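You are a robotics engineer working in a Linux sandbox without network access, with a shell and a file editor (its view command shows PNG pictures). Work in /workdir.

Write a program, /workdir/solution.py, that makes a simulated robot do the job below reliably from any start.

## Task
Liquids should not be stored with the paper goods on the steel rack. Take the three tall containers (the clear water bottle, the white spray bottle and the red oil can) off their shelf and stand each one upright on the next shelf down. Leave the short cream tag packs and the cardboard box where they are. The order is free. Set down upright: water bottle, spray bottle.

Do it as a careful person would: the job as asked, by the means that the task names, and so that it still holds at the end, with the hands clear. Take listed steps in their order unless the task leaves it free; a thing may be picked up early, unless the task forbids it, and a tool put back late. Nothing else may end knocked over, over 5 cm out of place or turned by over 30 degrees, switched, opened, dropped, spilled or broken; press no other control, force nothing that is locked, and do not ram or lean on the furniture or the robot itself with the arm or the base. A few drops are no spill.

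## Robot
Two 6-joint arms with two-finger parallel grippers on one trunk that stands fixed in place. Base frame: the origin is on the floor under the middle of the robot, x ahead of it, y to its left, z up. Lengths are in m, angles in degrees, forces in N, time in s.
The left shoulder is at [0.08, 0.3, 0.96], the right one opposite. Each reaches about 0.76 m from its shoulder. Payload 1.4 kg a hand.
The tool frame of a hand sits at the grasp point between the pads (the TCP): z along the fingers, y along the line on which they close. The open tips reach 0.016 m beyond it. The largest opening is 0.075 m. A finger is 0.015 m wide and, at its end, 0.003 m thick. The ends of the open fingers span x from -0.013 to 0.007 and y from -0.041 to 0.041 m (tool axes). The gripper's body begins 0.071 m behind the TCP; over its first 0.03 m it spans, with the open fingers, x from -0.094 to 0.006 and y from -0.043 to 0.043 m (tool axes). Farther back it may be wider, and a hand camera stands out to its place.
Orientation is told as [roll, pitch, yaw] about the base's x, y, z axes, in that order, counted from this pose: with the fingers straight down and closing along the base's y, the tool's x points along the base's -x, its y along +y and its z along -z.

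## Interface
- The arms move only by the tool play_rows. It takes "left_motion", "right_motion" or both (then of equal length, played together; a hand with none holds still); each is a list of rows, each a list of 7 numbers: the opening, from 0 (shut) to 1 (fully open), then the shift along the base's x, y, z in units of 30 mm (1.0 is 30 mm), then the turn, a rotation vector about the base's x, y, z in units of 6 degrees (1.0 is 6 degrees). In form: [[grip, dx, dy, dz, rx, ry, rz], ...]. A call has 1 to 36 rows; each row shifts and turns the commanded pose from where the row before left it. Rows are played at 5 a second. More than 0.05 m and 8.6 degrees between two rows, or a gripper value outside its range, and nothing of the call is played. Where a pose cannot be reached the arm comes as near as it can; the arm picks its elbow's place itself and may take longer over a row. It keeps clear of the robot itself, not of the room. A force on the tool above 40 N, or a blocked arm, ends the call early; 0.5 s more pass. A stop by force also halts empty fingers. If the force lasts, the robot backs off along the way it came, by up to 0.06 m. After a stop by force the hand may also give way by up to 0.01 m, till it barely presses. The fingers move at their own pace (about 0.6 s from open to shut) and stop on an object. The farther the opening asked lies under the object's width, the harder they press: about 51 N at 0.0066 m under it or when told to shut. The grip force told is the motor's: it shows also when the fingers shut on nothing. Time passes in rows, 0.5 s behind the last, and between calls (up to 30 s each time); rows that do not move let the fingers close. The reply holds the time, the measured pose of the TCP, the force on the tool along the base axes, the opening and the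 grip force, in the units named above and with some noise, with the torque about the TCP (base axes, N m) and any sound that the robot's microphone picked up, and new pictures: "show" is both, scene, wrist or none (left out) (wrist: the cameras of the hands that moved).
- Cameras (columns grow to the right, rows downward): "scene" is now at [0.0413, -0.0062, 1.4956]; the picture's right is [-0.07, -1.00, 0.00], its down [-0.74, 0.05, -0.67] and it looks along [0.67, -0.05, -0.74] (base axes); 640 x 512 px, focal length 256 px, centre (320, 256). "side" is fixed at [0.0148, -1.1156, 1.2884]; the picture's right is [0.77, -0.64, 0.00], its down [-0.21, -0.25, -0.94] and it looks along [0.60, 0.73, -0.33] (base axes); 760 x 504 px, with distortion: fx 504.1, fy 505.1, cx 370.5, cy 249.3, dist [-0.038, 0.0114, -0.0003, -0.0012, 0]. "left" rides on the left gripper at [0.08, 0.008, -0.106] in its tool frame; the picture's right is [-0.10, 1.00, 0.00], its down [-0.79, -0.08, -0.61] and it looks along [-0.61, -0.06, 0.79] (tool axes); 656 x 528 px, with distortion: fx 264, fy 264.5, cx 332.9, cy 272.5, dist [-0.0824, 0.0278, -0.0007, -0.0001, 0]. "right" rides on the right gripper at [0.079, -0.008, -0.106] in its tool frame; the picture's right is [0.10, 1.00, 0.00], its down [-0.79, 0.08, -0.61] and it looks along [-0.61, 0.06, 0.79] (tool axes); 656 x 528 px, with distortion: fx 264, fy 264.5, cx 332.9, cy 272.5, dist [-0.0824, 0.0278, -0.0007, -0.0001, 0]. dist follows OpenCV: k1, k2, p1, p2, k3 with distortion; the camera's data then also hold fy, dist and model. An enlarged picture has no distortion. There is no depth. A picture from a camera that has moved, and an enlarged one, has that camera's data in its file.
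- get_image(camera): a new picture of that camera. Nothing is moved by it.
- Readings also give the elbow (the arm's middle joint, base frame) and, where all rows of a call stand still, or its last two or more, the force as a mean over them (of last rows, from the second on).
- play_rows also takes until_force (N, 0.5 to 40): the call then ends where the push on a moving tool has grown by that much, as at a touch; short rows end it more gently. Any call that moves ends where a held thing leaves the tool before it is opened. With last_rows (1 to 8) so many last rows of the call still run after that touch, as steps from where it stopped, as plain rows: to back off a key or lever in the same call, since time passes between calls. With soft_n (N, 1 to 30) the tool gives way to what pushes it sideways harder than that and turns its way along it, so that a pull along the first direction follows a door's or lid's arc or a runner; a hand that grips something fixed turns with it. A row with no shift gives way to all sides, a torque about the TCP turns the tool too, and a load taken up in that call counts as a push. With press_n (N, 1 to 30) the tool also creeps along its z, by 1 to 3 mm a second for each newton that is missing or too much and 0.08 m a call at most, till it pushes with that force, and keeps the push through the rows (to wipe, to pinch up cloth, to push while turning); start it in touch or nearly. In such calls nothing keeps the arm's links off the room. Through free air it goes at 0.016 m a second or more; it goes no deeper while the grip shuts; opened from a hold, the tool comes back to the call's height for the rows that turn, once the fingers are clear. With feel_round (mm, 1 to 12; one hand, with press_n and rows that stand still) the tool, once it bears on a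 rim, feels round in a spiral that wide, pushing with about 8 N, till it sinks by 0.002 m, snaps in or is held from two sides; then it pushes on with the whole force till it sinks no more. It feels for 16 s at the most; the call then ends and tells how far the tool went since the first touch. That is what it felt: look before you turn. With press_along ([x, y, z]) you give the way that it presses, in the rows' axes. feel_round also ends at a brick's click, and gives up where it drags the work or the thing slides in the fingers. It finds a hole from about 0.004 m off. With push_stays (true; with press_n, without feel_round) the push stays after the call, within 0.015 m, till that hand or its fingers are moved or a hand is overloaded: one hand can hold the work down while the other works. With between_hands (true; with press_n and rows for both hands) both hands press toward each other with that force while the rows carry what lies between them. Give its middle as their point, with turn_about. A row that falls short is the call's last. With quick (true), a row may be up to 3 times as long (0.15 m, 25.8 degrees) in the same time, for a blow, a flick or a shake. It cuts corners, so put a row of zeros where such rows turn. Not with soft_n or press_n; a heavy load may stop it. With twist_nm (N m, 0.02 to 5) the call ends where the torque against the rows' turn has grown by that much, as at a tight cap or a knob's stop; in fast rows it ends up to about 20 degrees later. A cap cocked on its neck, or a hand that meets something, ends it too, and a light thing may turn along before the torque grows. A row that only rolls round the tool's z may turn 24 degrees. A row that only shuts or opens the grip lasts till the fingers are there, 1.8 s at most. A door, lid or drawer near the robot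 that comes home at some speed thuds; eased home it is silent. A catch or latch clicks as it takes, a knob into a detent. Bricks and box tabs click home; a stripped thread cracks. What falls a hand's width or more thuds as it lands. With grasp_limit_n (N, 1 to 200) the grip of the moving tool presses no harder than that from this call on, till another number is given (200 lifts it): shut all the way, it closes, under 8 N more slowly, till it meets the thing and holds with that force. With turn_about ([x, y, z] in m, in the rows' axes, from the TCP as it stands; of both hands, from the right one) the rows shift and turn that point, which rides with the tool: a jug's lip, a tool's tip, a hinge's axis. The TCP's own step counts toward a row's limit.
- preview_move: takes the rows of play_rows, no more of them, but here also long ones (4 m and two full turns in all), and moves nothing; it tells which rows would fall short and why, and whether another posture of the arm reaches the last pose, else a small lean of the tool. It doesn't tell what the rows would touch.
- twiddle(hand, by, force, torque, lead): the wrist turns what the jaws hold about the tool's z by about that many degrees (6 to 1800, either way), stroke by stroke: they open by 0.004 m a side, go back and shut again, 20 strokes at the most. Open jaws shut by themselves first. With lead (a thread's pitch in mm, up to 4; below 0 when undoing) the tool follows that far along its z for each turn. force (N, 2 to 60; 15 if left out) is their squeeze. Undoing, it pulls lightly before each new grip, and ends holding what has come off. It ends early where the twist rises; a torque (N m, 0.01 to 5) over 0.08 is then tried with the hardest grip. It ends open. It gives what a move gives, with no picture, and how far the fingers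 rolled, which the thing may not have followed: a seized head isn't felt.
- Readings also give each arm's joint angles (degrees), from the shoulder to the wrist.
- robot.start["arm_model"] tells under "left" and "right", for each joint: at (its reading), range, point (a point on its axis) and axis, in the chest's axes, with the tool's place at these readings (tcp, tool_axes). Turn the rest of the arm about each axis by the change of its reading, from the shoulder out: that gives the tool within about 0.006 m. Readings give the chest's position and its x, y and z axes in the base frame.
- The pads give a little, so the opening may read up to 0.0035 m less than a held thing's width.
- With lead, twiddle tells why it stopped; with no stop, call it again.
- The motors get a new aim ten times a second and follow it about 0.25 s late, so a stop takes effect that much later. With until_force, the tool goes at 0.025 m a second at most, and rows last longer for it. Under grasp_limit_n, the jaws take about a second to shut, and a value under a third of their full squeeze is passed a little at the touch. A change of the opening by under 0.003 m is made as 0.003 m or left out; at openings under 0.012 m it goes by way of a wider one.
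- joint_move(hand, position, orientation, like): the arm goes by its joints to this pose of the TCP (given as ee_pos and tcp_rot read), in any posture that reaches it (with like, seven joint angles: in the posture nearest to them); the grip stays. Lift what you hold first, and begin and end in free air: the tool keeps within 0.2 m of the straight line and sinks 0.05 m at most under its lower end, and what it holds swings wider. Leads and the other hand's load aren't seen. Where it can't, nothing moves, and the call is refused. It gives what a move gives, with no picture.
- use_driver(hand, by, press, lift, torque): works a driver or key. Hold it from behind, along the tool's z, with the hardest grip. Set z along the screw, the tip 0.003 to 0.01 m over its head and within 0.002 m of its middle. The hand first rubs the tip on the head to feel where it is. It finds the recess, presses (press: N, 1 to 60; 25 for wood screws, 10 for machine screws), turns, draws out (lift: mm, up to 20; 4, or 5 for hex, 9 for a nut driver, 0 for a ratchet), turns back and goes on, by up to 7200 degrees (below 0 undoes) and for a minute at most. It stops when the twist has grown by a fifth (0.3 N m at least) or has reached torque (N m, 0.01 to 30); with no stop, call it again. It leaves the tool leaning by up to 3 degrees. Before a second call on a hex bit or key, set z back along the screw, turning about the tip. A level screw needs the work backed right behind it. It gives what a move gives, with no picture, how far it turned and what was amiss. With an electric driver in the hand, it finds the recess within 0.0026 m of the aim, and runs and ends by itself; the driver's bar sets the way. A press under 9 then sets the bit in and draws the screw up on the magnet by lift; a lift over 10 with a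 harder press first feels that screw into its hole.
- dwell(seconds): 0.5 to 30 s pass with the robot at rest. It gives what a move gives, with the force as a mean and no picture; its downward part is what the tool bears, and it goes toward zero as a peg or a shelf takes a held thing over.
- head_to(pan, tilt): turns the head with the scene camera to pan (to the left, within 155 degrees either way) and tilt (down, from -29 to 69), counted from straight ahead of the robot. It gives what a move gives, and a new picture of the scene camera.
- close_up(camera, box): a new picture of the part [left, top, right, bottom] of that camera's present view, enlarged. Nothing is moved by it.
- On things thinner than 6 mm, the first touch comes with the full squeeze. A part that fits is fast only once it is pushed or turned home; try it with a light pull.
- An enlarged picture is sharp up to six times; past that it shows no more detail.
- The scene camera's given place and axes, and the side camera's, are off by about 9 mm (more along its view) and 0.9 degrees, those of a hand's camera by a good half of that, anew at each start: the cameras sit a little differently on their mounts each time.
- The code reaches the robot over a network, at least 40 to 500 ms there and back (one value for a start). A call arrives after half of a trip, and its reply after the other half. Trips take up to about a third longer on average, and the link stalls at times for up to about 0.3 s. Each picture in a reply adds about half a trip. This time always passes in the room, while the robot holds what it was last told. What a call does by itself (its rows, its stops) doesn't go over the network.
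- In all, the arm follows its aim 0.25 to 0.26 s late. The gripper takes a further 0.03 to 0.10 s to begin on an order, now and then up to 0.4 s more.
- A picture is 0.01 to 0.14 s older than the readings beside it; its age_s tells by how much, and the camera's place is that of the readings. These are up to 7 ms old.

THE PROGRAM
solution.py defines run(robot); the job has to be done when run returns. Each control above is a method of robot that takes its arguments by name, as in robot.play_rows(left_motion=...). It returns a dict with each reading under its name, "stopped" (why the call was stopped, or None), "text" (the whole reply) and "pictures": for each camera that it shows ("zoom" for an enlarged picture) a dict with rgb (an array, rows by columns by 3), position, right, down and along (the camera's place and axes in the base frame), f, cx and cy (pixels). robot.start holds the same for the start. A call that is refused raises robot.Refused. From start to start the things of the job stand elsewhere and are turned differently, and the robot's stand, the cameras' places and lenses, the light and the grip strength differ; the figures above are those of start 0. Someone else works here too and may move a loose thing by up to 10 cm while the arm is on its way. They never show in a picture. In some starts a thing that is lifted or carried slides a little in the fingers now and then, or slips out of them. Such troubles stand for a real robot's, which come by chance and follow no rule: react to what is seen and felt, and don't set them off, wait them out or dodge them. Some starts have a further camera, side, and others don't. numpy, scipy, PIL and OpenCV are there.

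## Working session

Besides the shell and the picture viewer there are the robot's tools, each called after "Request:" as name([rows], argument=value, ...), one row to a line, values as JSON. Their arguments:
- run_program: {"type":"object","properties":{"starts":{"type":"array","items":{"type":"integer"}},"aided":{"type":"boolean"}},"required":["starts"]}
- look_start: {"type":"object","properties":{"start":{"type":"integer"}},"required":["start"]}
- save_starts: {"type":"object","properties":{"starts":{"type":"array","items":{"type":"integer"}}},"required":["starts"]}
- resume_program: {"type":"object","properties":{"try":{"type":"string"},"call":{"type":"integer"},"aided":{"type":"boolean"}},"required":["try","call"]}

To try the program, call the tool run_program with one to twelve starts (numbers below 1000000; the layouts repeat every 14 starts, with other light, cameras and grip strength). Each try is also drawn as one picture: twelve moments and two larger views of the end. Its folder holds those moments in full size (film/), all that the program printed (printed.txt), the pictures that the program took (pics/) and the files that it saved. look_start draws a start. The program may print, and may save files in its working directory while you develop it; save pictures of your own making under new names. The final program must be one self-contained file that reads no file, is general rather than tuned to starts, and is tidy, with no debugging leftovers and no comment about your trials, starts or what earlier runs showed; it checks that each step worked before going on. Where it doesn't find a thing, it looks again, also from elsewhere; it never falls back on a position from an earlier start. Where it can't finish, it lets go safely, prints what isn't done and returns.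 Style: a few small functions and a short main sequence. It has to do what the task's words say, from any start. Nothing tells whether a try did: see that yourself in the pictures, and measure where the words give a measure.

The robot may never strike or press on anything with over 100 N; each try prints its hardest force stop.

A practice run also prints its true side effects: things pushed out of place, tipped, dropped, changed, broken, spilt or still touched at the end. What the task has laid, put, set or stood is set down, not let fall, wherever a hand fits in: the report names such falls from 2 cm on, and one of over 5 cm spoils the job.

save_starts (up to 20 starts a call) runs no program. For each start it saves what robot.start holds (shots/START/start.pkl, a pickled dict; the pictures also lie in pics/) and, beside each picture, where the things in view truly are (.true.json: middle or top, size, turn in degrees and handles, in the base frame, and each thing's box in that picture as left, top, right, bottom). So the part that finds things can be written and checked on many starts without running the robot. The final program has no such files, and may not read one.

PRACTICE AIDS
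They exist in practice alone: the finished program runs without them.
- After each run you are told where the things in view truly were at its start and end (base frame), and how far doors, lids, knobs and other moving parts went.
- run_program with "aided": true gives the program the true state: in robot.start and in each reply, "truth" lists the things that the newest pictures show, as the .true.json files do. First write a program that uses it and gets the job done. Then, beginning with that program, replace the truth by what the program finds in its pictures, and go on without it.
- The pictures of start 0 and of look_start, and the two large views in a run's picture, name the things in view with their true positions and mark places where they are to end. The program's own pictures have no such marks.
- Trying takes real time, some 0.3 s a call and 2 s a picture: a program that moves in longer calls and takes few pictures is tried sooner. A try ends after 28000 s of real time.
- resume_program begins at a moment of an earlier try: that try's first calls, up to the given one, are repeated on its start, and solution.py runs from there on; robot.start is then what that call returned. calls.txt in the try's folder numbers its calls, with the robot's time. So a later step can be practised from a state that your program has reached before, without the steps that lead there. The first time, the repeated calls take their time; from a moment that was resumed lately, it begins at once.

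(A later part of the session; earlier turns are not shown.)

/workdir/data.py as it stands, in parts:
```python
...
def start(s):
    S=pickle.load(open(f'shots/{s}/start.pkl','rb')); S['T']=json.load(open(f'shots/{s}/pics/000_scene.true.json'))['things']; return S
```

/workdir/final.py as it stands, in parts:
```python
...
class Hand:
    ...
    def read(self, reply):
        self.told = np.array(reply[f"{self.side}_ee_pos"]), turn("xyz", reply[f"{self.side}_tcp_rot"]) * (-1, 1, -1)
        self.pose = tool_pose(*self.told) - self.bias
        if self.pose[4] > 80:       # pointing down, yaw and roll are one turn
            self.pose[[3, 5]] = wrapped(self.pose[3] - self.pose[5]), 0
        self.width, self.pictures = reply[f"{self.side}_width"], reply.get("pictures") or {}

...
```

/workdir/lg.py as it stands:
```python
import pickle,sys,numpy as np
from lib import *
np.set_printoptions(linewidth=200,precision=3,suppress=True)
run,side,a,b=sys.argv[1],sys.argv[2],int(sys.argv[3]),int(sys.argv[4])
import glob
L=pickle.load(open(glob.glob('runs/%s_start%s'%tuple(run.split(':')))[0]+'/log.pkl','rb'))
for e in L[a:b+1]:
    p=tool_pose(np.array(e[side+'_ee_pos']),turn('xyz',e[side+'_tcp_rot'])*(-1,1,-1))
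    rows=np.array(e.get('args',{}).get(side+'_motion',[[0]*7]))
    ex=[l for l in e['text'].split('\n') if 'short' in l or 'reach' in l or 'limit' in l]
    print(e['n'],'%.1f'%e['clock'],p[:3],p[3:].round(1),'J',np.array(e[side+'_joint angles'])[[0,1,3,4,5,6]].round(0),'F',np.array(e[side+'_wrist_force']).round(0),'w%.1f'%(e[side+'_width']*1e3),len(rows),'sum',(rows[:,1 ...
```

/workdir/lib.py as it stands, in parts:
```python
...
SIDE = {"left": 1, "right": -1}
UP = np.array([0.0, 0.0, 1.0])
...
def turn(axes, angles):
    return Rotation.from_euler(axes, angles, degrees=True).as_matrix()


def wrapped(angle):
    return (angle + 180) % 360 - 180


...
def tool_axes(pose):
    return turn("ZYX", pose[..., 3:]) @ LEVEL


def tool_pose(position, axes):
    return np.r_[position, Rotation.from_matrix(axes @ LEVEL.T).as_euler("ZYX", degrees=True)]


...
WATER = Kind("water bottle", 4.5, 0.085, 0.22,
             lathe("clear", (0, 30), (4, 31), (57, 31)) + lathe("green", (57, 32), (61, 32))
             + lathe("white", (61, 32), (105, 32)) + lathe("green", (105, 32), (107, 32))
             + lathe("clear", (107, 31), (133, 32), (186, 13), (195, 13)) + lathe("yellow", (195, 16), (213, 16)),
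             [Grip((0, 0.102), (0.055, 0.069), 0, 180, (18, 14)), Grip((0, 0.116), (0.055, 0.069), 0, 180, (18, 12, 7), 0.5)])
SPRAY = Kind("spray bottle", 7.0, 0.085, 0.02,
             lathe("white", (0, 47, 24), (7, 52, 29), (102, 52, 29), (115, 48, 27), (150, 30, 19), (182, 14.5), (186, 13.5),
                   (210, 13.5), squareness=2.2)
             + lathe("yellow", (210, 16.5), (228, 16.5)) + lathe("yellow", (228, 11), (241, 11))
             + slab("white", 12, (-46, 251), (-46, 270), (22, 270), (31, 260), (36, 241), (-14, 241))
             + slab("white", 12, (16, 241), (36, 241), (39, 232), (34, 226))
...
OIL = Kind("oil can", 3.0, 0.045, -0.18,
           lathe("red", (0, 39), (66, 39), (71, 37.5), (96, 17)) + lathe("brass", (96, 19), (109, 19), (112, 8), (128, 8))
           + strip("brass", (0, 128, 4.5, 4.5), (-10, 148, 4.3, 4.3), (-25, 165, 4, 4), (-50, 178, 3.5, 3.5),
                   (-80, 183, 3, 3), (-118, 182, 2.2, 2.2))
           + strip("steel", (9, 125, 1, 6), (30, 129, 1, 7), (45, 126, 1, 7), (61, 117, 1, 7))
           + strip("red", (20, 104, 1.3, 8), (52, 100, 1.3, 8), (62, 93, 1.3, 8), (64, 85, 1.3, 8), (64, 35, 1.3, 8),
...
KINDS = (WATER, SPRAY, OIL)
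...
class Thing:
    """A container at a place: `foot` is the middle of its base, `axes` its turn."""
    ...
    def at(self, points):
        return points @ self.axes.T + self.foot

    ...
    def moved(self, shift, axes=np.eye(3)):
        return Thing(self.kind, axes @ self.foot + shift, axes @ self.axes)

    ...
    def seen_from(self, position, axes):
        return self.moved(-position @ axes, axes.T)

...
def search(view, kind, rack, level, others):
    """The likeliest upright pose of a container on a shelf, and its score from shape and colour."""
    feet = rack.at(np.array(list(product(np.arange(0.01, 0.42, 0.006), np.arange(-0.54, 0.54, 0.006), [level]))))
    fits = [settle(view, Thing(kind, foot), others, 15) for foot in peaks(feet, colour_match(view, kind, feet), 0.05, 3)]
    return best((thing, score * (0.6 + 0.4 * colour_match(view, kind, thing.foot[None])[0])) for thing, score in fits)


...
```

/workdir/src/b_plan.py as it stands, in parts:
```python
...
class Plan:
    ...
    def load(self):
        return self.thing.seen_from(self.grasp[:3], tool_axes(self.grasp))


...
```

```bash
cd /workdir && python3 lg.py 021:111 left 10 19; python3 lg.py 021:111 left 32 35;  python3 lg.py 021:102 left 39 45; python3 vf.py 021_start111:13,14,18,26 2>&1 | tail -3; sed -n 1,12p vf.py
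```

```text
10 29.9 [0.625 0.066 1.107] [-40.    0.9  -3. ] J [ 16.  26.  88. -23.  66.   3.] F [-7.  3. -2.] w53.9 8 sum [ 40. -31.   2.]  []
11 32.3 [0.624 0.064 1.107] [-40.2   1.3  -3.3] J [ 16.  26.  88. -22.  66.   3.] F [-4.  2. -1.] w30.1 5 sum [0. 0. 0.]  []
12 36.3 [0.436 0.054 1.125] [-72.8   1.7  -4.7] J [ 15.   0. 114. -21.  32.   2.] F [ 2. -0. -6.] w30.1 17 sum [-193.   -7.   77.]  []
13 43.8 [ 0.642 -0.064  0.651] [-3.8  5.  -0. ] J [ 40. 116.  18. -38. 126.   4.] F [ 0. -1. -8.] w30.1 36 sum [ 220. -128. -510.]  ["left hand out of reach, approached as far as the arm can: row 31 (row 31: the arm can't take that pose from this posture; short by 0.004 m and 0.0 degrees)"]
14 46.3 [ 0.635 -0.059  0.677] [-3.9 -0.8 -4.1] J [ 40. 106.  40. -57. 126.   4.] F [-11.  10.   6.] w30.1 6 sum [-21.  12. -29.]  []
15 48.6 [ 0.632 -0.056  0.683] [-3.5  0.1 -2.8] J [ 40. 102.  46. -58. 127.   3.] F [-1.  1. -5.] w30.1 5 sum [ 4. -3. 32.]  []
16 50.1 [ 0.635 -0.061  0.696] [-3.9 -0.7 -4.9] J [ 40. 101.  47. -58. 126.   4.] F [ 1. -1. -7.] w38.1 3 sum [0. 0. 0.]  []
17 51.5 [ 0.637 -0.062  0.706] [-3.5 -2.7 -6.5] J [ 40. 101.  47. -61. 127.   4.] F [ 1. -1. -7.] w54.2 3 sum [0. 0. 0.]  []
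18 54.7 [ 0.53  -0.058  0.728] [-2.4 11.  -5.8] J [ 48.  72.  91. -58. 134.  17.] F [ 4. -2. -9.] w54.2 13 sum [-110.   -1.   10.]  []
19 59.7 [0.341 0.296 1.033] [ -7.   48.  -12.9] J [ -4. -26. 120.  45.  82.   4.] F [-2. -1. -5.] w54.2 18 sum [-196.  372.  271.]  []
32 97.8 [0.581 0.135 1.097] [-0.2 19.  -0.2] J [ 24.  16.  87.   8. 112.   8.] F [-4.  2. -2.] w75.0 13 sum [ 269. -187.   70.]  []
33 101.0 [0.667 0.123 1.065] [ 1.  23.2  2.2] J [ 21.  40.  56.  20. 110.   7.] F [-6.  2. -2.] w75.0 11 sum [ 84.  -7. -38.]  []
34 104.0 [0.702 0.128 1.024] [ 3.1 29.   4.8] J [ 19.  64.  15.  42. 110.   7.] F [ 2. -0. -0.] w75.0 8 sum [ 48.   6. -19.] stopped in row 8 (left hand): the arm was blocked; the comma ['left hand out of reach, approached as far as the arm can: row 7 (row 7: the arm is stretched; short by 0.007 m and 0.0 degrees)']
35 106.7 [0.625 0.129 1.071] [ 2.5 26.5  3.8] J [ 22.  31.  65.  23. 112.   8.] F [-10.   4.  -5.] w75.0 10 sum [-80.  -2.  31.]  []
39 128.2 [ 0.407 -0.075  1.165] [-77.    6.   89.1] J [ 40.   1. 110. -13.  53. -94.] F [ 3. -4. -1.] w9.0 22 sum [-152.   48.   84.]  []
40 134.3 [ 0.625 -0.138  0.711] [-31.7   5.9  90.4] J [ 44. 114.  16. -35. 102. -89.] F [-1.  1. -1.] w9.0 29 sum [ 222.  -70. -522.]  ["left hand out of reach, approached as far as the arm can: row 25 (row 25: the arm can't take that pose from this posture; short by 0.009 m and 0.0 degrees)"]
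41 136.2 [ 0.626 -0.135  0.714] [-31.6   6.   90.5] J [ 44. 110.  25. -39. 102. -89.] F [-4.  3. -1.] w9.0 4 sum [ 5.  2. 11.]  []
42 137.7 [ 0.628 -0.138  0.724] [-31.7   4.8  90.3] J [ 44. 110.  24. -39. 102. -89.] F [-2.  2. -2.] w17.1 3 sum [0. 0. 0.]  []
43 139.1 [ 0.628 -0.138  0.727] [-31.7   4.1  90.2] J [ 44. 110.  24. -39. 102. -89.] F [ 4. -4. -7.] w44.2 3 sum [0. 0. 0.]  []
44 142.3 [ 0.534 -0.082  0.739] [-31.6   7.2  90.5] J [ 47.  81.  89. -73. 105. -88.] F [ 3. -2. -6.] w44.2 13 sum [-95.  55.  10.]  []
45 147.9 [0.332 0.313 1.069] [ 5.5 43.6  3.2] J [ -1. -30. 116.  48.  94.   0.] F [-2. -3. -4.] w44.2 22 sum [-208.  402.  296.]  []
# draw logged hand fits: vf.py RUN:N,N ...
from vz import *
import sys
def load(run):
    return entries(run),pickle.load(open(f'runs/{run}/fits.pkl','rb'))
def rebuild(L,f):
    e=L[f['n']]; v=View(pic(e['files'][f['side']]),f['mount']); v.position,v.axes=f['cam']
    hid=Thing(Shape(fingers(f['width'])+PALM_IN_VIEW),f['pose'][:3],tool_axes(f['pose']))
    k=KN[f['kind']]
    return v,hid,Thing(k,f['foot'],f['axes']),Thing(k,f['gfoot'],f['gaxes'])
if __name__=='__main__':
    ims=[]
```

```bash
cd /workdir && cat kin0.py | head -40; python3 -c "
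import pickle
s=pickle.load(open('shots/0/start.pkl','rb'))
import pprint
for j in s['arm_model']['left'].items(): print(j)
"; grep -l "out of reach" runs/021*/calls.txt; python3 - <<'E'
import pickle,glob,re
for d in sorted(glob.glob('/workdir/runs/021*')):
    L=pickle.load(open(d+'/log.pkl','rb'))
    print(d[-8:],[(e['n'],re.search(r'\(row (.*)\)',[l for l in e['text'].split('\n') if 'out of reach' in l][0]).group(1).replace("the arm can't take that pose from this posture","POSTURE").replace('(1 is at the shoulder)','')[:60]) for e in L if 'out of reach' in e['text']])
E
```

```text
import pickle,numpy as np
from scipy.spatial.transform import Rotation as Rot
np.set_printoptions(precision=4,suppress=True)
def fk(m,q):
    P=[np.array(p,float) for p in m['point']]; A=[np.array(a,float) for a in m['axis']]
    t=np.array(m['tcp']); R=np.array(m['tool_axes']).T
    for i in range(7):
        if np.linalg.norm(A[i])<.5: continue
        r=Rot.from_rotvec(A[i]/np.linalg.norm(A[i])*np.radians(q[i]-m['at'][i])).as_matrix()
        for j in range(i+1,7):
            P[j]=P[i]+r@(P[j]-P[i]); A[j]=r@A[j]
        t=P[i]+r@(t-P[i]); R=r@R
    return P,A,t,R
for st in (0,5,9):
  s=pickle.load(open(f'shots/{st}/start.pkl','rb'))
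  for h in ('left','right'):
    P,A,t,R=fk(s['arm_model'][h],[0,0,0,90,0,90,0])
    print(h);print(np.array(P).T);print(np.array(A).T);print(t);print(R)
  break
('at', [0.33, 7.88, 0.0, 118.27, 53.45, 90.35, -0.21])
('range', [[-148.0, 173.0], [-88.0, 118.0], [0.0, 0.0], [2.0, 175.0], [-88.0, 88.0], [2.0, 178.0], [-118.0, 118.0]])
('point', [[0.06, 0.3, -0.0409], [0.08, 0.2999, 0.0], [0.08, 0.2999, 0.0], [0.1162, 0.2997, 0.2615], [0.3494, 0.2983, 0.1654], [0.3894, 0.2981, 0.0917], [0.3502, 0.2985, 0.0561]])
('axis', [[0.0, 0.0, -1.0], [0.0058, 1.0, 0.0], [0.0, 0.0, 0.0], [0.0058, 1.0, 0.0], [0.0058, 1.0, 0.0], [1.0, -0.0058, 0.007], [-0.0071, -0.0061, 1.0]])
('slides', [False, False, False, False, False, False, False])
('tcp', [0.3071, 0.2998, -0.0752])
('tool_axes', [[-0.9999, 0.0094, -0.007], [0.0093, 0.9999, 0.0061], [0.0071, 0.0061, -1.0]])
start100 []
start101 [(42, '19: joint 4 at its end ; short by 0.011 m and 3.0 degrees'), (43, '7: joint 4 at its end ; short by 0.011 m and 1.0 degrees'), (45, '1: joint 4 at its end ; short by 0.004 m and 1.0 degrees')]
start102 [(40, '25: POSTURE; short by 0.009 m and 0.0 degrees')]
start103 []
start104 []
start105 []
start106 []
start107 []
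start108 [(50, '1: POSTURE; short by 0.0 m and 4.0 degrees')]
start109 []
start110 []
start111 [(13, '31: POSTURE; short by 0.004 m and 0.0 degrees'), (34, '7: the arm is stretched; short by 0.007 m and 0.0 degrees'), (63, '7: the arm is stretched; short by 0.008 m and 0.0 degrees')]
```

```bash
cd /workdir && cat > cal.py <<'E'
# how well do joint offsets explain the reading errors?
import pickle,glob,sys,numpy as np
from lib import *
from scipy.spatial.transform import Rotation as Rot
np.set_printoptions(linewidth=200,precision=1,suppress=True)
M=pickle.load(open('shots/0/start.pkl','rb'))['arm_model']
KN={k.name:k for k in KINDS}
def fk(m,q):
    P=[np.array(p,float) for p in m['point']]; A=[np.array(a,float) for a in m['axis']]
    t=np.array(m['tcp']); R=np.array(m['tool_axes']).T
    for i in range(7):
        if np.linalg.norm(A[i])<.5: continue
        r=Rot.from_rotvec(A[i]/np.linalg.norm(A[i])*np.radians(q[i]-m['at'][i])).as_matrix()
        for j in range(i+1,7):
            P[j]=P[i]+r@(P[j]-P[i]); A[j]=r@A[j]
        t=P[i]+r@(t-P[i]); R=r@R
    k=[0,1,3,4,5,6]
    return np.array(P)[k]+(0,0,.96),np.array(A)[k],t+(0,0,.96),R
def samples(d):
    L=pickle.load(open(d+'/log.pkl','rb')); F=pickle.load(open(d+'/fits.pkl','rb')); out=[]
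    for f in F:
        e=L[f['n']]; s=f['side']; k=KN[f['kind']]
        T=[t for t in e.get('truth',[]) if t['name']==k.name and 'tilt' in t]
        if not T or f['score']<.6: continue
        T=T[0]
        told=np.array(e[s+'_ee_pos']),turn('xyz',e[s+'_tcp_rot'])*(-1,1,-1)
        th=Thing(k,f['foot'],f['axes']).seen_from(f['pose'][:3],tool_axes(f['pose'])).moved(*told)
        c=th.at(np.array([-{WATER:0,SPRAY:.004,OIL:.025}[k],0,{WATER:.106,SPRAY:.135,OIL:.093}[k]]))
        q=np.array(e[s+'_joint angles']); P,A,t,R=fk(M[s],q)
        held=f['who'] in('deliver','set_down')
        out.append(dict(side=s,n=f['n'],who=f['who'],kind=k,c=c,tc=np.array(T['centre']),up=th.axes[:,2],tilt=T['tilt'],dyaw=wrapped(T['yaw']-th.yaw),P=P,A=A,q=q[[0,1,3,4,5,6]],tcp=told[0],R=told[1],load=k.weight*(f['who']=='deliver'),com=th.centre,held=held,run=d))
    return out
def rows(x):
    # error (true - read) of centre (mm) and turn (deg) per degree of each joint, plus base shift
    J=np.zeros((6,6)); J[:3]=(np.cross(x['A'],x['c']-x['P'])*np.radians(1)*1000).T; J[3:]=x['A'].T
    y=np.r_[(x['tc']-x['c'])*1000,np.degrees(np.cross(x['up'],UP))[:2],x['dyaw']]
    w=np.array([1/2.5]*3+[1/1.0*(x['tilt']==0)]*2+[1/1.5*(x['kind'] is not WATER and x['tilt']<5)])
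    return J,y,w
if __name__=='__main__':
  for d in sorted(glob.glob('runs/02[01]_*')):
    S=samples(d)
    for s in SIDE:
        X=[x for x in S if x['side']==s and x['who'] in('realign','transfer')]
        if len(X)<4: continue
        Rw=[rows(x) for x in X]
        A=np.vstack([J*w[:,None] for J,y,w in Rw]+[np.eye(6)/4]); b=np.concatenate([y*w for J,y,w in Rw]+[np.zeros(6)])
        dl=np.linalg.lstsq(A,b,rcond=None)[0]
        res=np.array([(y-J@dl)*(w>0) for J,y,w in Rw]); raw=np.array([y*(w>0) for J,y,w in Rw])
        print(d[5:],s[0],len(X),'dq',dl,'rms raw',np.sqrt((raw**2).mean(0)),'res',np.sqrt((res**2).mean(0)))
E
python3 cal.py
```

```text
020_start3 l 11 dq [-0.6  2.  -1.2  2.9 -1.7 -1.2] rms raw [ 7.9  2.6 25.8  3.5  2.1  1.6] res [7.1 3.9 4.6 0.9 1.1 0.8]
020_start34 l 13 dq [-0.2  1.  -0.5  0.6  0.5  0.6] rms raw [ 6.6  5.3 10.7  0.5  0.9  0.6] res [7.1 3.  3.8 0.4 1.4 1.1]
020_start35 l 13 dq [-0.2  1.5 -0.8  1.5  0.6 -0.3] rms raw [ 6.8  8.1 15.9  2.   1.3  0.5] res [6.5 5.5 5.2 1.  1.  0.8]
021_start100 l 5 dq [-0.6  1.5 -0.4  0.4 -1.1 -1.1] rms raw [ 3.5  3.1 16.5  1.5  0.6  0. ] res [5.3 1.5 2.4 0.4 1.6 0. ]
021_start100 r 8 dq [ 1.3 -0.9  0.7 -1.5  2.5 -4.1] rms raw [ 5.1  4.1 10.5  3.6  4.2  1.8] res [5.8 3.8 2.4 0.7 2.  1.4]
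021_start101 l 8 dq [-0.   1.8 -0.5  2.2  0.2 -0.8] rms raw [ 4.2  4.3 26.6  3.1  2.7  1.8] res [5.9 3.2 3.6 1.3 0.8 1.9]
021_start101 r 4 dq [-0.3  5.1 -6.3  5.5  1.6 -2.6] rms raw [22.4  2.7 30.   4.1  2.9  2.3] res [0.9 1.8 2.7 0.3 0.3 1. ]
021_start102 l 11 dq [ 1.2  0.4  0.2 -0.5  3.9  0.9] rms raw [8.7 5.6 5.5 1.1 1.8 2.8] res [6.1 2.2 4.6 0.7 1.5 1. ]
021_start103 l 4 dq [ 0.5  3.5 -3.   2.2  2.9  0. ] rms raw [ 3.9  4.5 19.5  2.8  0.8  0. ] res [4.7 1.  3.  0.3 1.1 0. ]
021_start103 r 8 dq [ 0.1 -1.   0.5 -0.4  0.1 -0.7] rms raw [5.6 1.9 7.  0.6 2.5 0.9] res [5.1 2.7 2.7 0.4 2.  1. ]
021_start104 l 12 dq [-0.3  1.  -0.1 -0.3  0.2  1.4] rms raw [ 7.3  4.9 10.   1.5  1.2  0.6] res [7.5 3.2 3.8 1.  1.5 0.9]
021_start105 l 13 dq [-0.5  1.6 -1.   1.5  0.1 -0.4] rms raw [ 8.1  7.1 15.4  2.   1.1  0.4] res [7.7 3.4 5.8 0.7 1.3 0.7]
021_start106 l 4 dq [ 1.6  0.2  1.  -1.9  3.9  1.3] rms raw [4.3 2.7 1.5 0.4 3.3 0. ] res [3.6 1.  3.  0.2 2.  0. ]
021_start106 r 9 dq [-0.6 -1.7  2.7 -2.5 -1.5  1. ] rms raw [11.3  3.7  6.9  1.2  1.5  1.7] res [7.2 3.3 4.5 0.8 0.9 1.8]
021_start107 l 4 dq [ 1.7 -0.2  1.5 -1.8  4.1  0.4] rms raw [6.1 3.6 2.3 1.4 2.8 0. ] res [2.7 0.8 2.8 0.4 1.5 0. ]
021_start107 r 8 dq [ 0.9  1.2 -1.7  1.6  3.3 -0.2] rms raw [7.4 6.1 5.  1.7 0.5 2.5] res [5.9 2.8 3.  0.5 0.7 0.6]
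021_start108 l 10 dq [-2.   2.3 -1.1  2.  -4.1  0.3] rms raw [13.4  4.7 24.3  1.4  2.8  0.4] res [6.2 5.8 5.2 0.6 0.6 1.4]
021_start108 r 4 dq [ 1.2  0.2  1.1 -1.   4.   0.8] rms raw [3.1 6.5 2.2 1.3 1.8 2.3] res [1.7 1.6 1.3 0.6 0.4 0.7]
021_start109 l 4 dq [-0.2 -0.5  2.2 -2.6 -0.7  0. ] rms raw [3.3 1.8 4.7 0.7 2.5 0. ] res [4.2 1.4 3.8 0.9 1.8 0. ]
021_start109 r 9 dq [ 0.9 -3.8  5.7 -6.8  1.2 -0.9] rms raw [16.3  1.6 22.3  1.2  4.5  0.7] res [10.9  2.5  7.5  0.9  0.9  0.4]
021_start110 l 4 dq [ 1.5  2.   1.  -1.3  3.8 -0.1] rms raw [ 4.   2.5 22.   1.8  0.8  0. ] res [6.3 2.  4.5 1.3 1.  0. ]
021_start110 r 8 dq [-0.4 -1.   0.5 -0.2 -0.4  1.7] rms raw [5.  3.3 7.3 1.9 1.7 1.5] res [4.3 3.8 2.4 0.4 1.5 0.9]
021_start111 l 13 dq [  2.   -7.2  11.2 -11.3   3.5   1.1] rms raw [16.3  5.8 32.4  3.   8.3  0.7] res [6.2 3.6 9.  0.5 1.3 0.2]
021_start111 r 4 dq [ 0.1 -1.7  2.3 -1.5  0.5  3.2] rms raw [5.2 1.7 7.2 3.  0.6 1.2] res [1.2 1.2 2.3 0.3 0.5 0.5]
```

```bash
cd /workdir && cat > cal2.py <<'E'
from cal import *
for d,s in (('021_start111','left'),('021_start109','right'),('021_start104','left')):
    print(d)
    for x in samples('runs/'+d):
        if x['side']==s:
            J,y,w=rows(x); p=tool_pose(x['tcp'],x['R'])
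            print('%3d %-8s %-5s'%(x['n'],x['who'],x['kind'].name[:5]),'q',x['q'].round(0),'tcp',(p*[1e3,1e3,1e3,1,1,1]).round(0),'true-read',y*(w>0))
E
python3 cal2.py
```

```text
021_start111
  8 realign  spray q [ 12.  -5. 128. -39.  67.   2.] tcp [ 502.  136. 1123.  -35.   -6.    0.] true-read [-17.8   0.3  46.1  -2.4  -8.    2. ]
  9 realign  spray q [ 13.  16. 104. -33.  64.   3.] tcp [ 586.   97. 1103.  -40.   -2.   -2.] true-read [-19.8  -0.7  36.3  -2.8  -7.7   1.1]
 10 realign  spray q [ 16.  26.  88. -23.  66.   3.] tcp [ 625.   66. 1107.  -40.    1.   -3.] true-read [-20.5  -0.2  30.8  -2.8  -7.    1.1]
 12 deliver  spray q [ 15.   0. 114. -21.  32.   2.] tcp [ 436.   54. 1125.  -73.    2.   -5.] true-read [-19.3  -2.7  20.4  -0.   -0.    0.8]
 13 set_down spray q [ 40. 116.  18. -38. 126.   4.] tcp [642. -64. 651.  -4.   5.  -0.] true-read [  4.1 -20.8  73.   -0.   -0.   -0. ]
 14 set_down spray q [ 40. 106.  40. -57. 126.   4.] tcp [635. -60. 677.  -4.  -1.  -4.] true-read [-33.3  13.7  40.    0.   -0.   -0. ]
 24 realign  water q [ 22.  17.  88.   5. 109.   7.] tcp [ 590.  138. 1086.   -2.   19.    0.] true-read [-12.9  -5.4  35.4  -3.4  -9.    0. ]
 25 realign  water q [ 20.  38.  61.  15. 108.   6.] tcp [ 667.  123. 1048.   -1.   23.    2.] true-read [-17.7  -6.7  24.6  -2.8  -8.1   0. ]
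 32 realign  water q [ 24.  16.  87.   8. 112.   8.] tcp [ 581.  134. 1097.   -0.   19.   -0.] true-read [-12.2  -6.6  35.3  -3.3  -8.9   0. ]
 33 realign  water q [ 21.  40.  56.  20. 110.   7.] tcp [ 667.  123. 1065.    1.   23.    2.] true-read [-17.   -7.9  24.2  -2.8  -8.    0. ]
 53 realign  water q [ 23.  16.  90.   5. 111.   8.] tcp [ 584.  136. 1080.   -0.   19.   -0.] true-read [-13.3  -5.2  35.6  -3.3  -8.6   0. ]
 54 realign  water q [ 21.  38.  62.  15. 110.   7.] tcp [ 663.  122. 1049.    1.   23.    2.] true-read [-17.7  -7.1  25.   -2.9  -8.3   0. ]
 61 realign  water q [ 24.  17.  86.   8. 113.   9.] tcp [ 584.  134. 1092.    1.   20.    0.] true-read [-12.4  -6.4  35.2  -3.4  -9.2   0. ]
 62 realign  water q [ 21.  40.  55.  20. 112.   7.] tcp [ 667.  122. 1064.    2.   23.    3.] true-read [-16.7  -7.9  23.7  -2.8  -7.9   0. ]
 69 realign  water q [ 22.  16.  90.   4. 110.   7.] tcp [ 586.  138. 1083.   -2.   19.   -0.] true-read [-12.9  -5.5  35.3  -3.3  -8.9   0. ]
 70 realign  water q [ 21.  38.  61.  16. 109.   6.] tcp [ 664.  122. 1046.   -0.   24.    2.] true-read [-17.4  -6.8  24.7  -2.8  -8.2   0. ]
021_start109
  8 realign  oil c q [ 20. -14. 134. -27. 114. -89.] tcp [ 477. -261. 1139.   -4.    2.  -89.] true-read [-23.6  -1.7  31.3   1.4  -4.4  -0.9]
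  9 realign  oil c q [ 16.   4. 122. -30. 110. -90.] tcp [ 554. -259. 1104.   -4.    6.  -92.] true-read [-22.9  -1.3  25.    1.3  -5.3  -1.1]
 10 realign  oil c q [ 13.  13. 108. -25. 106. -90.] tcp [ 605. -263. 1121.   -3.    5.  -91.] true-read [-17.4  -0.3  21.1   0.8  -4.   -0.6]
 11 realign  oil c q [ 14.  11. 111. -25. 106. -90.] tcp [ 597. -263. 1112.   -3.    7.  -92.] true-read [-18.8  -0.9  22.2   0.8  -4.4  -0.4]
 13 deliver  oil c q [ 32. -45. 140.   2.  58. -94.] tcp [ 305.  -87. 1157.   64.    6.  -90.] true-read [-10.4  -6.7  18.3  -0.    0.   -0. ]
 14 set_down oil c q [ 37.  96.  56. -44. 140. -78.] tcp [624. -64. 693. -14.  11. -92.] true-read [-16.1   2.7  17.1   0.   -0.   -0.5]
 18 transfer oil c q [ 47.  84.  83. -52. 148. -72.] tcp [521. -40. 696. -13.  13. -93.] true-read [-22.6   2.1  20.8   2.2  -5.   -0.4]
 23 realign  spray q [ 39.  15. 106. -42. 144.  -8.] tcp [ 537.  -95. 1125.  -16.   -6.    0.] true-read [-5.8 -3.  21.5  1.3 -4.  -0.5]
 24 realign  spray q [ 34.  26.  91. -33. 140.  -6.] tcp [ 600.  -98. 1118.  -16.   -4.   -2.] true-read [-6.6  0.  20.7  0.9 -4.4 -0.9]
 25 realign  spray q [ 28.  32.  78. -25. 133.  -5.] tcp [ 650. -117. 1120.  -15.   -3.   -2.] true-read [-8.7  1.9 17.3  0.5 -4.7 -0.5]
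 27 deliver  spray q [ 27.   8. 108. -34.  29.   7.] tcp [ 400.   42. 1142.   88.   -4.    0.] true-read [-10.1   6.3  12.3   0.    0.   -1.4]
 28 set_down spray q [ 44. 104.  41. -61. 147.  -6.] tcp [612.  38. 706. -13.  -3.  -0.] true-read [-4.7 -2.9 18.3 -0.  -0.  -2.8]
 32 transfer spray q [ 53.  80.  77. -46. 155.  17.] tcp [510.  63. 706. -13.   9.  -2.] true-read [ 2.4 -0.2 17.8  1.2 -4.3  0.2]
021_start104
  8 realign  spray q [ 28. -16. 136. -36. 108.  -2.] tcp [ 460.  144. 1124.  -11.   -6.    0.] true-read [11.4 -2.6 -4.3 -1.4 -0.4 -0.8]
  9 realign  spray q [ 30.  -4. 124. -36. 112.  -3.] tcp [ 502.  117. 1138.   -8.   -6.    1.] true-read [ 7.  -2.2 -4.5 -0.8 -0.3 -0. ]
 10 realign  spray q [ 26.   6. 112. -34. 107.  -3.] tcp [ 556.  113. 1142.   -9.   -6.    1.] true-read [ 3.5 -1.  -4.4 -1.5 -0.1 -1.1]
 12 deliver  spray q [ 13. -16. 127. -31.  39.   8.] tcp [ 399.   86. 1162.  -64.   -6.   -1.] true-read [-1.9 -1.1 -3.8  0.   0.   0.8]
 13 set_down spray q [ 43. 101.  46. -64. 149.  -7.] tcp [619. -17. 718.  16.  -4.   0.] true-read [11.8  3.8 -3.3  0.  -0.   0.3]
 17 transfer spray q [ 52.  80.  79. -55. 158.  12.] tcp [517. -45. 719.  16.   6.   1.] true-read [19.5  7.2 -5.6  1.2 -3.3 -0.9]
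 22 realign  water q [ 14.  14.  92.   3. 103.   5.] tcp [ 597.  196. 1086.   -1.   18.   -0.] true-read [  0.3   2.8 -14.9  -1.8  -1.9   0. ]
 23 realign  water q [ 16.  27.  75.   7. 104.   4.] tcp [ 648.  173. 1088.   -1.   18.    1.] true-read [ -0.8   0.2 -14.4  -1.4  -0.9   0. ]
 24 realign  water q [ 15.  40.  58.  12. 107.   4.] tcp [ 696.  174. 1066.    2.   19.    2.] true-read [  1.3   0.7 -13.5  -1.3  -0.5   0. ]
 26 deliver  water q [  1. -12. 111.  26.  36. -31.] tcp [ 407.  170. 1098.  -61.   20.    2.] true-read [ 0.9  2.5 -8.2 -0.   0.   0. ]
 27 set_down water q [  5.  81.  92. -63.  70. -10.] tcp [624. 198. 641. -27.  19.   2.] true-read [ -1.4   6.4 -12.   -1.3   1.8   0. ]
 31 transfer water q [ -2.  71. 121. -78.  64. -12.] tcp [531. 249. 664. -27.  21.   1.] true-read [  1.6  -1.6 -14.4  -3.2  -0.4   0. ]
 35 realign  oil c q [ 54.  11. 110. -28. 133. -88.] tcp [ 456.    0. 1139.  -11.    2.   90.] true-read [-5.1  4.  -6.4 -0.7 -0.5 -0.1]
 36 realign  oil c q [ 51.  22.  93. -23. 130. -88.] tcp [ 508.  -36. 1144.  -12.    2.   90.] true-read [-3.7  0.8 -7.  -0.4  0.2 -1. ]
 37 realign  oil c q [ 47.  31.  81. -20. 127. -89.] tcp [ 557.  -40. 1139.  -11.    2.   90.] true-read [-1.3  1.5 -8.5 -0.5  0.6 -0.6]
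 39 deliver  oil c q [ 42. -11. 135. -32.  60. -92.] tcp [ 359.  -33. 1124.  -72.    2.   91.] true-read [ -4.2   8.2 -12.8   0.    0.   -0. ]
 40 set_down oil c q [ 47. 100.  52. -58. 107. -90.] tcp [ 582. -128.  714.  -30.    3.   92.] true-read [  0.2   7.5 -11.9   0.    0.   -0.1]
 44 transfer oil c q [ 51.  86.  94. -82. 111. -90.] tcp [492. -69. 710. -30.   7.  93.] true-read [ -4.9  13.9 -11.4  -1.8   0.2  -0.1]
```

```bash
cd /workdir && cp solution.py sol_keep.py && cat > solution.py <<'E'
def run(robot):
    r=robot.preview_move(left_motion=[[1,0,0,0,0,0,0]])
    print({k:v for k,v in r.items() if k!='pictures'})
    r=robot.preview_move(left_motion=[[1,30,0,0,0,0,0]])
    print(r['text'])
    r=robot.preview_move(left_motion=[[1,3,0,0,0,-3,0]]*6+[[1,-3,0,0,0,0,0]]*3)
    print(r['text'])
    r=robot.play_rows(left_motion=[[1,0,0,.5,0,0,0]]*4,until_force=0.5)
    print(r['text'])
E
```

```text
(no output)
```

Request:
run_program(starts=[3], aided=true)

```text
start 3: the program ran to its end; ended at 2 s after 4 calls; force stops 0; side effects: none; picture: runs/022_start3/film.png
truly, at the start (base frame, m): water bottle middle [0.593, 0.158, 1.054], turned 135.0 degrees; fourth rack shelf top [0.715, -0.1, 0.524], turned -90.0 degrees; spray bottle middle [0.7, 0.035, 1.083], turned -104.0 degrees; oil can middle [0.633, -0.131, 1.041], turned -11.0 degrees; small tag pack middle [0.58, 0.333, 0.966], turned -4.0 degrees; small tag pack middle [0.58, 0.248, 0.966], turned -3.0 degrees; extra large tag pack middle [0.58, -0.262, 0.966], turned 3.0 degrees; lid middle [0.593, 0.158, 1.158], turned 135.0 degrees; packing carton middle [0.677, -0.482, 1.008], turned -90.0 degrees; hand brush middle [0.59, -0.4, 0.563], turned -90.0 degrees
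truly, at the end (base frame, m): water bottle middle [0.593, 0.158, 1.054], turned 135.0 degrees; fourth rack shelf top [0.715, -0.1, 0.524], turned -90.0 degrees; spray bottle middle [0.7, 0.035, 1.083], turned -104.0 degrees; oil can middle [0.633, -0.131, 1.041], turned -11.0 degrees; small tag pack middle [0.58, 0.333, 0.966], turned -4.0 degrees; small tag pack middle [0.58, 0.248, 0.966], turned -3.0 degrees; extra large tag pack middle [0.58, -0.262, 0.966], turned 3.0 degrees; lid middle [0.593, 0.158, 1.158], turned 135.0 degrees; packing carton middle [0.677, -0.482, 1.008], turned -90.0 degrees; hand brush middle [0.59, -0.4, 0.563], turned -90.0 degrees
.0, 'tilt': 0, 'foot_top_z': [0.948, 1.218]}, {'name': 'oil can', 'centre': [0.633, -0.131, 1.041], 'size': [0.186, 0.078, 0.186], 'yaw': -11.0, 'tilt': 0, 'foot_top_z': [0.948, 1.134], 'handles': [[0.722, -0.148, 1.008]]}, {'name': 'small tag pack', 'centre': [0.58, 0.333, 0.966], 'size': [0.092, 0.039, 0.036], 'yaw': -4.0, 'tilt': 0, 'foot_top_z': [0.948, 0.984]}, {'name': 'small tag pack', 'centre': [0.58, 0.248, 0.966], 'size': [0.092, 0.039, 0.036], 'yaw': -3.0, 'tilt': 0, 'foot_top_z': [0.948, 0.984]}, {'name': 'extra large tag pack', 'centre': [0.58, -0.262, 0.966], 'size': [0.092, 0.039, 0.036], 'yaw': 3.0, 'tilt': 0, 'foot_top_z': [0.948, 0.984]}, {'name': 'lid', 'centre': [0.593, 0.158, 1.158], 'size': [0.032, 0.032, 0.013], 'yaw': 135.0, 'tilt': 0, 'foot_top_z': [1.151, 1.164]}, {'name': 'packing carton', 'centre': [0.677, -0.482, 1.008], 'size': [0.288, 0.207, 0.12], 'yaw': -90.0, 'tilt': 0, 'foot_top_z': [0.948, 1.068]}, {'name': 'hand brush', 'centre': [0.59, -0.4, 0.563], 'size': [0.284, 0.036, 0.078], 'yaw': -90.0, 'tilt': 0, 'foot_top_z': [0.524, 0.602], 'handles': [[0.59, -0.315, 0.587]]}]}
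left hand would fall short: row 1 (row 1: joint 4 at its end (1 is at the shoulder); short by 0.682 m and 0.0 degrees; no clear posture reaches the last pose from here)
left hand would fall short: row 6, 8, 9 (row 6: the arm can't take that pose from this posture; short by 0.019 m and 4.0 degrees; no clear posture reaches the last pose from here; it does with the tool turned by [7.0, 21.0, -20.0] degrees about the base axes)
clock: 1.8
left_ee_pos: [0.3084, 0.3013, 0.8849]
left_tcp_rot: [0.3, -0.7, -0.2]
left_wrist_force: [-0.3, 0.1, -0.1]
left_wrist_torque: [0.0, 0.03, -0.03]
left_width: 0.0749
left_gripper_force: 0.1
left_joint angles: [-0.1, 7.9, 0.0, 118.2, 53.2, 90.3, -0.3]
left_elbow: [0.1161, 0.3, 1.222]
right_ee_pos: [0.3066, -0.2982, 0.883]
right_tcp_rot: [0.3, -0.2, 0.3]
right_wrist_force: [-0.1, 0.0, -0.2]
right_wrist_torque: [-0.01, 0.0, -0.01]
right_width: 0.0749
right_gripper_force: 0.0
right_joint angles: [0.2, 8.2, 0.0, 118.5, 53.2, 89.7, -0.1]
right_elbow: [0.1168, -0.3001, 1.2209]
left joints allow a turn about the tool's z of: [120.0, -120.0]
chest position: [-0.0001, 0.0001, 0.9601]
chest axes: [[1.0, 0.0, 0.0], [0.0, 1.0, 0.0], [0.0, 0.0, 1.0]]
head pan, tilt: [15.8, 38.0]
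stopped in row 1 (left hand): the force on the tool changed by as much as was asked; the commanded pose now lies on the row's line, as far along as the tool got
```

```bash
cd /workdir && head -c 900 runs/022_start3/printed.txt; cat > blk.py <<'E'
# command vs measured at the ends of loaded calls
import pickle,glob,numpy as np
from lib import *
from scipy.spatial.transform import Rotation as Rot
np.set_printoptions(linewidth=200,precision=1,suppress=True)
out=[]
for d in sorted(glob.glob('runs/021_*')):
    L=pickle.load(open(d+'/log.pkl','rb'))
    for s in SIDE:
        told=lambda e:(np.array(e[s+'_ee_pos']),Rot.from_matrix(turn('xyz',e[s+'_tcp_rot'])*(-1,1,-1)))
        p,R=told(L[0])
        for e in L[1:]:
            rows=e.get('args',{}).get(s+'_motion')
            if not rows: continue
            for r in rows: p=p+np.array(r[1:4])*.03; R=Rot.from_rotvec(np.array(r[4:])*6,degrees=True)*R
            q,Q=told(e); er=(R*Q.inv())
            za=np.degrees(np.arccos(R.as_matrix()[:,2]@Q.as_matrix()[:,2]))
            out.append((np.degrees(er.magnitude()),za,np.linalg.norm(p-q)*1e3,d[-3:],e['n'],s[0],(e['stopped'] or '')[:50],np.array(e[s+'_joint angles'])[4:]))
            if e['stopped'] or 'out of reach' in e['text']: break
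for o in sorted(out,key=lambda o:-o[0])[:16]: print('%.1f %.1f %.0f'%o[:3],*o[3:])
E
python3 blk.py
```

```text
{'stopped': None, 'text': 'every row is in reach', 'every row is in reach': '', 'truth': [{'name': 'water bottle', 'centre': [0.593, 0.158, 1.054], 'size': [0.064, 0.064, 0.213], 'yaw': 135.0, 'tilt': 0, 'foot_top_z': [0.948, 1.161]}, {'name': 'fourth rack shelf', 'top': [0.715, -0.1, 0.524], 'size': [1.116, 0.426], 'yaw': -90.0}, {'name': 'spray bottle', 'centre': [0.7, 0.035, 1.083], 'size': [0.111, 0.058, 0.27], 'yaw': -104.0, 'tilt': 0, 'foot_top_z': [0.948, 1.218]}, {'name': 'oil can', 'centre': [0.633, -0.131, 1.041], 'size': [0.186, 0.078, 0.186], 'yaw': -11.0, 'tilt': 0, 'foot_top_z': [0.948, 1.134], 'handles': [[0.722, -0.148, 1.008]]}, {'name': 'small tag pack', 'centre': [0.58, 0.333, 0.966], 'size': [0.092, 0.039, 0.036], 'yaw': -4.0, 'tilt': 0, 'foot_top_z': [0.948, 0.984]}, {'name': 'small tag pack', 'centre': [0.58, 0.248, 0.966], 'size': [0.092, 0.039, 0.036], 'yaw': -3.040.8 39.0 202 108 12 l stopped in row 11 (left hand): the held thing left [-1.3 94.9  1.4]
21.4 13.0 112 101 41 r stopped in row 24 (right hand): the arm was blocke [-49.1  30.8  27.6]
13.5 8.5 57 107 39 r  [-41.3  36.6  13.6]
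13.5 7.8 60 100 27 r  [-35.   34.7  12.5]
13.3 6.6 57 109 27 r  [-34.   29.2   7. ]
13.2 6.9 56 111 12 l  [-21.   32.1   2.1]
13.2 7.0 62 102 26 l  [-40.5  30.1  13.4]
13.2 7.5 59 110 39 r  [-43.2  34.2  10.5]
12.9 7.6 58 103 26 r  [-41.8  35.3   8.1]
12.7 8.4 57 104 12 l  [-30.7  39.1   7.5]
11.6 7.2 54 105 26 l  [-37.8  35.3  13.8]
10.7 4.7 49 106 40 r  [-36.3  23.7  12.7]
10.3 8.3 53 105 41 l  [-22.8  58.5 -89.2]
9.8 7.4 51 102 39 l  [-13.2  53.2 -93.6]
9.4 7.8 45 104 39 l  [-31.7  59.9 -91.8]
8.7 6.4 46 109 40 l  [-15.3  50.9  -5.2]
```

```bash
cd /workdir && cp sol_keep.py solution.py; for d in runs/020_* runs/021_*; do awk -v d=${d:5} '/^PLAN/{p=$2" "$4" "$5" "$6; match($0,/\[[^]]*\]/); g=substr($0,RSTART,RLENGTH); gsub(/ +/," ",g)} /deliver/{match($0,/d \[[^]]*\]/); a=substr($0,RSTART,RLENGTH); match($0,/w[0-9.]+/); w=substr($0,RSTART,RLENGTH); printf "%s %s %s %s %s", d,p,g,a,w; f=1} /set_down/&&f{match($0,/d \[[^]]*\]/); print " |",substr($0,RSTART,RLENGTH),$NF; f=0} /=>/&&f{print "";f=0}' $d/dev.txt; done | sed 's/  */ /g' | sort -k2,2 -k4,5 | cut -c1-170
```

```text
020_start3 oil left (-0.078, 0.183) [ 0.576 -0.128 1.131 -11.42 2. -90. ] d [ 29 2 -10 5 3 2] w6.2 | d [ 4 5 -2 -1 1 2] t2
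020_start34 oil left (-0.078, 0.183) [ 0.553 -0.042 1.131 -11.146 2. 90. ] d [ 3 1 4 -0 -4 -1] w8.6 | d [ -0 -2 -0 1 -0 1] t2
020_start35 oil left (-0.078, 0.183) [ 0.551 -0.051 1.131 2.816 2. 90. ] d [ 3 -1 3 0 -3 -1] w8.1 | d [ -3 0 2 1 -0 -1] t2
021_start101 oil left (-0.078, 0.183) [ 0.592 -0.121 1.131 -5.859 2. -90. ] d [ 27 -1 -7 5 2 1] w6.5 | d [ 4 1 -1 5 0 1] t3
021_start102 oil left (-0.078, 0.183) [ 0.52 -0.116 1.131 -2.725 2. 90. ] d [ 3 1 2 0 -3 -1] w9.0 | d [ -1 -0 1 1 -0 0] t1
021_start104 oil left (-0.078, 0.183) [ 0.567 -0.027 1.131 -11.277 2. 90. ] d [ 1 -0 3 -0 -4 -1] w8.6 | d [ 1 -1 -1 1 0 1] t1
021_start105 oil left (-0.078, 0.183) [ 0.549 -0.055 1.131 2.892 2. 90. ] d [ 1 0 4 -0 -4 -0] w8.5 | d [ -0 -1 -0 0 0 0] t2
021_start106 oil right (-0.078, 0.183) [ 0.539 -0.186 1.131 6.236 2. 90. ] d [ -2 0 3 -0 -5 -2] w9.0 | d [ 1 0 -1 -0 -0 -1] t2
021_start109 oil right (-0.078, 0.183) [ 0.586 -0.267 1.131 -4.418 2. -90. ] d [ -0 1 5 0 -6 2] w7.9 | d [ -2 -1 -0 -0 -1 1] t2
021_start100 oil right (0.003, 0.105) [ 0.628 -0.079 1.053 2.509 28. 0. ] d [ -2 1 -0 -0 -0 -1] w38.4 | d [ 2 -1 0 0 0 -0] t2
021_start103 oil right (0.003, 0.105) [ 0.556 -0.136 1.053 1.516 28. 0. ] d [ -6 2 -1 0 -4 1] w37.4 | d [ 1 -1 -1 0 2 -1] t0
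021_start107 oil right (0.003, 0.105) [ 0.603 -0.17 1.053 1.947 28. 0. ] d [ 1 1 0 -0 0 -1] w38.7 | d [ -0 0 -0 0 0 0] t1
021_start108 oil right (0.003, 0.105) [ 0.552 0.022 1.053 -9.33 24. 0. ] d [ -1 4 1 0 -1 0] w39.3 | d [ 2 0 -1 -0 1 2] t1
021_start110 oil right (0.003, 0.105) [ 0.577 -0.1 1.053 22.39 28. 0. ] d [ -0 3 -1 -1 -0 0] w38.6 | d [ -0 -1 1 1 -0 -1] t0
021_start111 oil right (0.003, 0.105) [ 0.682 -0.13 1.053 14.623 20. 0. ] d [ -1 4 -1 -0 0 1] w38.7 | d [ 2 -0 0 0 1 -1] t1
021_start107 spray right (-0.004, 0.188) [ 0.645 0.02 1.136 34.884 -6. 0. ] d [ -0 1 0 -0 0 1] w29.8 | d [ -2 -0 -3 -0 -1 -1] t3
021_start108 spray left (-0.004, 0.188) [ 0.62 0.144 1.136 2.555 -6. 0. ] d [ -1 -2 -0 1 1 -2] w30.0 | d [ 1 1 0 -1 -6 2] t7
021_start109 spray right (-0.004, 0.188) [ 0.646 -0.12 1.136 -16.412 -6. 0. ] d [ 0 4 0 -1 1 1] w29.9 | d [ -1 -1 -10 1 0 -1] t2
021_start110 spray right (-0.004, 0.188) [ 0.572 0.035 1.136 10.018 -6. 0. ] d [ 2 1 1 -0 1 1] w29.9 | d [ -1 -0 -1 -0 -2 0] t3
020_start3 spray left (0, 0.188) [ 0.688 0.027 1.136 2.125 -6. 0. ] d [ 2 0 2 0 -0 -1] w30.2
020_start34 spray left (0, 0.188) [ 0.557 0.107 1.136 -9.968 -6. 0. ] d [ 0 1 -0 0 -1 -0] w30.0 | d [ -1 -1 -0 0 0 0] t0
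020_start35 spray left (0, 0.188) [ 0.645 0.13 1.136 -0.513 -6. 0. ] d [ 1 -0 -0 -1 1 -3] w30.0 | d [ 0 -1 0 0 1 -0] t0
021_start100 spray right (0, 0.188) [ 0.585 0.047 1.136 18.19 -6. 0. ] d [ -0 1 -1 0 -0 -1] w29.7 | d [ 1 -0 1 0 0 0] t1
021_start101 spray right (0, 0.188) [ 0.704 0.033 1.136 25.942 -10. 0. ] d [ -0 -2 -2 0 -2 -3] w30.2 | d [ 5 2 -7 -2 4 -3] t11
021_start102 spray left (0, 0.188) [ 0.618 0.022 1.136 -33.39 -6. 0. ] d [ 2 0 2 2 2 4] w30.2 | d [ -2 -2 0 -0 -0 3] t1
021_start103 spray right (0, 0.188) [ 0.599 -0.025 1.136 -4.134 -6. 0. ] d [ 1 1 2 0 0 3] w29.9 | d [ 2 -0 -5 0 2 -0] t1
021_start104 spray left (0, 0.188) [ 0.57 0.123 1.136 -10.207 -6. 0. ] d [ -5 1 -1 0 -4 -1] w30.0 | d [ 4 2 1 -1 2 -0] t1
021_start105 spray left (0, 0.188) [ 0.642 0.126 1.136 -0.217 -6. 0. ] d [ -7 1 -12 -1 1 -2] w30.0 | d [ -2 0 -4 1 2 -2] t2
021_start106 spray right (0, 0.188) [ 0.685 -0.039 1.136 42.819 -6. 0. ] d [ 1 -3 0 1 0 0] w30.4 | d [ -0 0 0 -1 -1 -0] t1
021_start111 spray left (0, 0.188) [ 0.589 0.069 1.136 -35.731 -6. 0. ] d [ 2 3 2 -0 1 1] w30.1 | d [ -2 -1 -1 0 0 1] t6
020_start3 water left (0, 0.102) [ 0.587 0.154 1.05 -1.689 18. 0. ] d [ 11 -1 1 -0 -2 1] w57.8 | d [ -7 -0 -10 0 -1 -1] t4
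020_start34 water left (0, 0.102) [ 0.692 0.176 1.05 0.231 18. 0. ] d [ 4 -0 1 0 -3 0] w58.1 | d [ -1 -1 0 0 0 0] t0
020_start35 water left (0, 0.102) [ 0.536 0.142 1.05 -1.484 18. 0. ] d [ 4 -1 2 0 -4 -0] w57.3 | d [ 1 1 -1 -0 1 -1] t4
021_start100 water left (0, 0.102) [ 0.636 0.2 1.05 2.843 18. 0. ] d [ 3 0 1 0 -4 -2] w58.2 | d [ -0 -0 0 0 0 -3] t1
021_start101 water left (0, 0.102) [ 0.603 0.16 1.05 -0.97 18. 0. ] d [ 6 -0 1 0 -2 -0] w58.0 | d [ -2 0 0 0 -1 0] t4
021_start102 water left (0, 0.102) [ 0.56 0.182 1.05 -2.083 18. 0. ] d [ 5 -1 1 0 -2 1] w58.0 | d [ -0 -1 1 0 1 -0] t1
021_start103 water left (0, 0.102) [ 0.675 0.08 1.05 0.205 18. 0. ] d [ 4 -2 1 -0 -3 1] w58.6 | d [ -0 1 0 0 1 -1] t2
021_start104 water left (0, 0.102) [ 0.707 0.192 1.05 -0.487 18. 0. ] d [ -2 -6 -0 1 -1 -0] w57.7 | d [ 5 4 1 -0 -1 -1] t0
021_start105 water left (0, 0.102) [ 0.533 0.138 1.05 0.617 18. 0. ] d [ 4 -3 1 1 -3 3] w57.5 | d [ -0 1 -0 -0 1 0] t1
021_start106 water left (0, 0.102) [ 0.574 0.094 1.05 -2.465 18. 0. ] d [ 3 -1 2 0 -4 1] w58.3 | d [ 1 2 -0 -0 2 -2] t1
021_start107 water left (0, 0.102) [ 0.549 0.148 1.05 0.22 18. 0. ] d [ 2 -3 2 1 -3 -1] w58.6 | d [ 2 -0 -1 0 1 -1] t1
021_start110 water left (0, 0.102) [ 0.552 0.209 1.05 -2.142 18. 0. ] d [ 4 -2 2 0 -3 -1] w57.4 | d [ -0 1 -0 -0 1 0] t3
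021_start108 water left (0, 0.116) [ 0.679 0.319 1.064 12.133 18. 0. ] d [ 27 18 -66 3 -2 1] w30.0 | d [ -5 -3 8 -2 1 0] t58
021_start109 water left (0, 0.116) [ 0.72 0.053 1.064 -2.041 7. 0. ] d [ 5 -0 2 0 -2 -2] w58.0 | d [ -2 1 -2 0 -1 -1] t0
```

```bash
cd /workdir && cat > replay.py <<'E'
# replay.py RUN:START CALL SIDE NAME CUT,CUT,.. -> writes solution.py that plays that call in pieces
import pickle,sys,glob
run,call,side,name,cuts=sys.argv[1:6]
L=pickle.load(open(glob.glob('runs/%s_start%s'%tuple(run.split(':')))[0]+'/log.pkl','rb'))
rows=[[round(x,4) for x in r] for r in L[int(call)]['args'][side+'_motion']]
print(len(rows))
open('solution.py','w').write(open('final.py').read()+f'''
def run(robot):
    np.set_printoptions(precision=3,suppress=True,linewidth=200)
    rows={rows}; cuts=[0,{cuts},len(rows)]
    for a,b in zip(cuts,cuts[1:]):
        r=robot.play_rows({side}_motion=rows[a:b],show="wrist")
        p=tool_pose(np.array(r["{side}_ee_pos"]),turn("xyz",r["{side}_tcp_rot"])*(-1,1,-1))
        t=[t for t in r["truth"] if t["name"].startswith("{name}")]
        print(b,p[:3],p[3:].round(0),"w%.1f"%(1e3*r["{side}_width"]),np.round(r["{side}_wrist_force"]),t and (((t[0]["centre"]-p[:3])@turn("z",p[3])*1e3).round(),t[0]["centre"],t[0]["tilt"],t[0]["foot_top_z"][0]),(r["stopped"] or "")[:70])
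''')
E
python3 replay.py 021:101 26 left oil 3,5,7,9,11,13,16
```

```text
22
```

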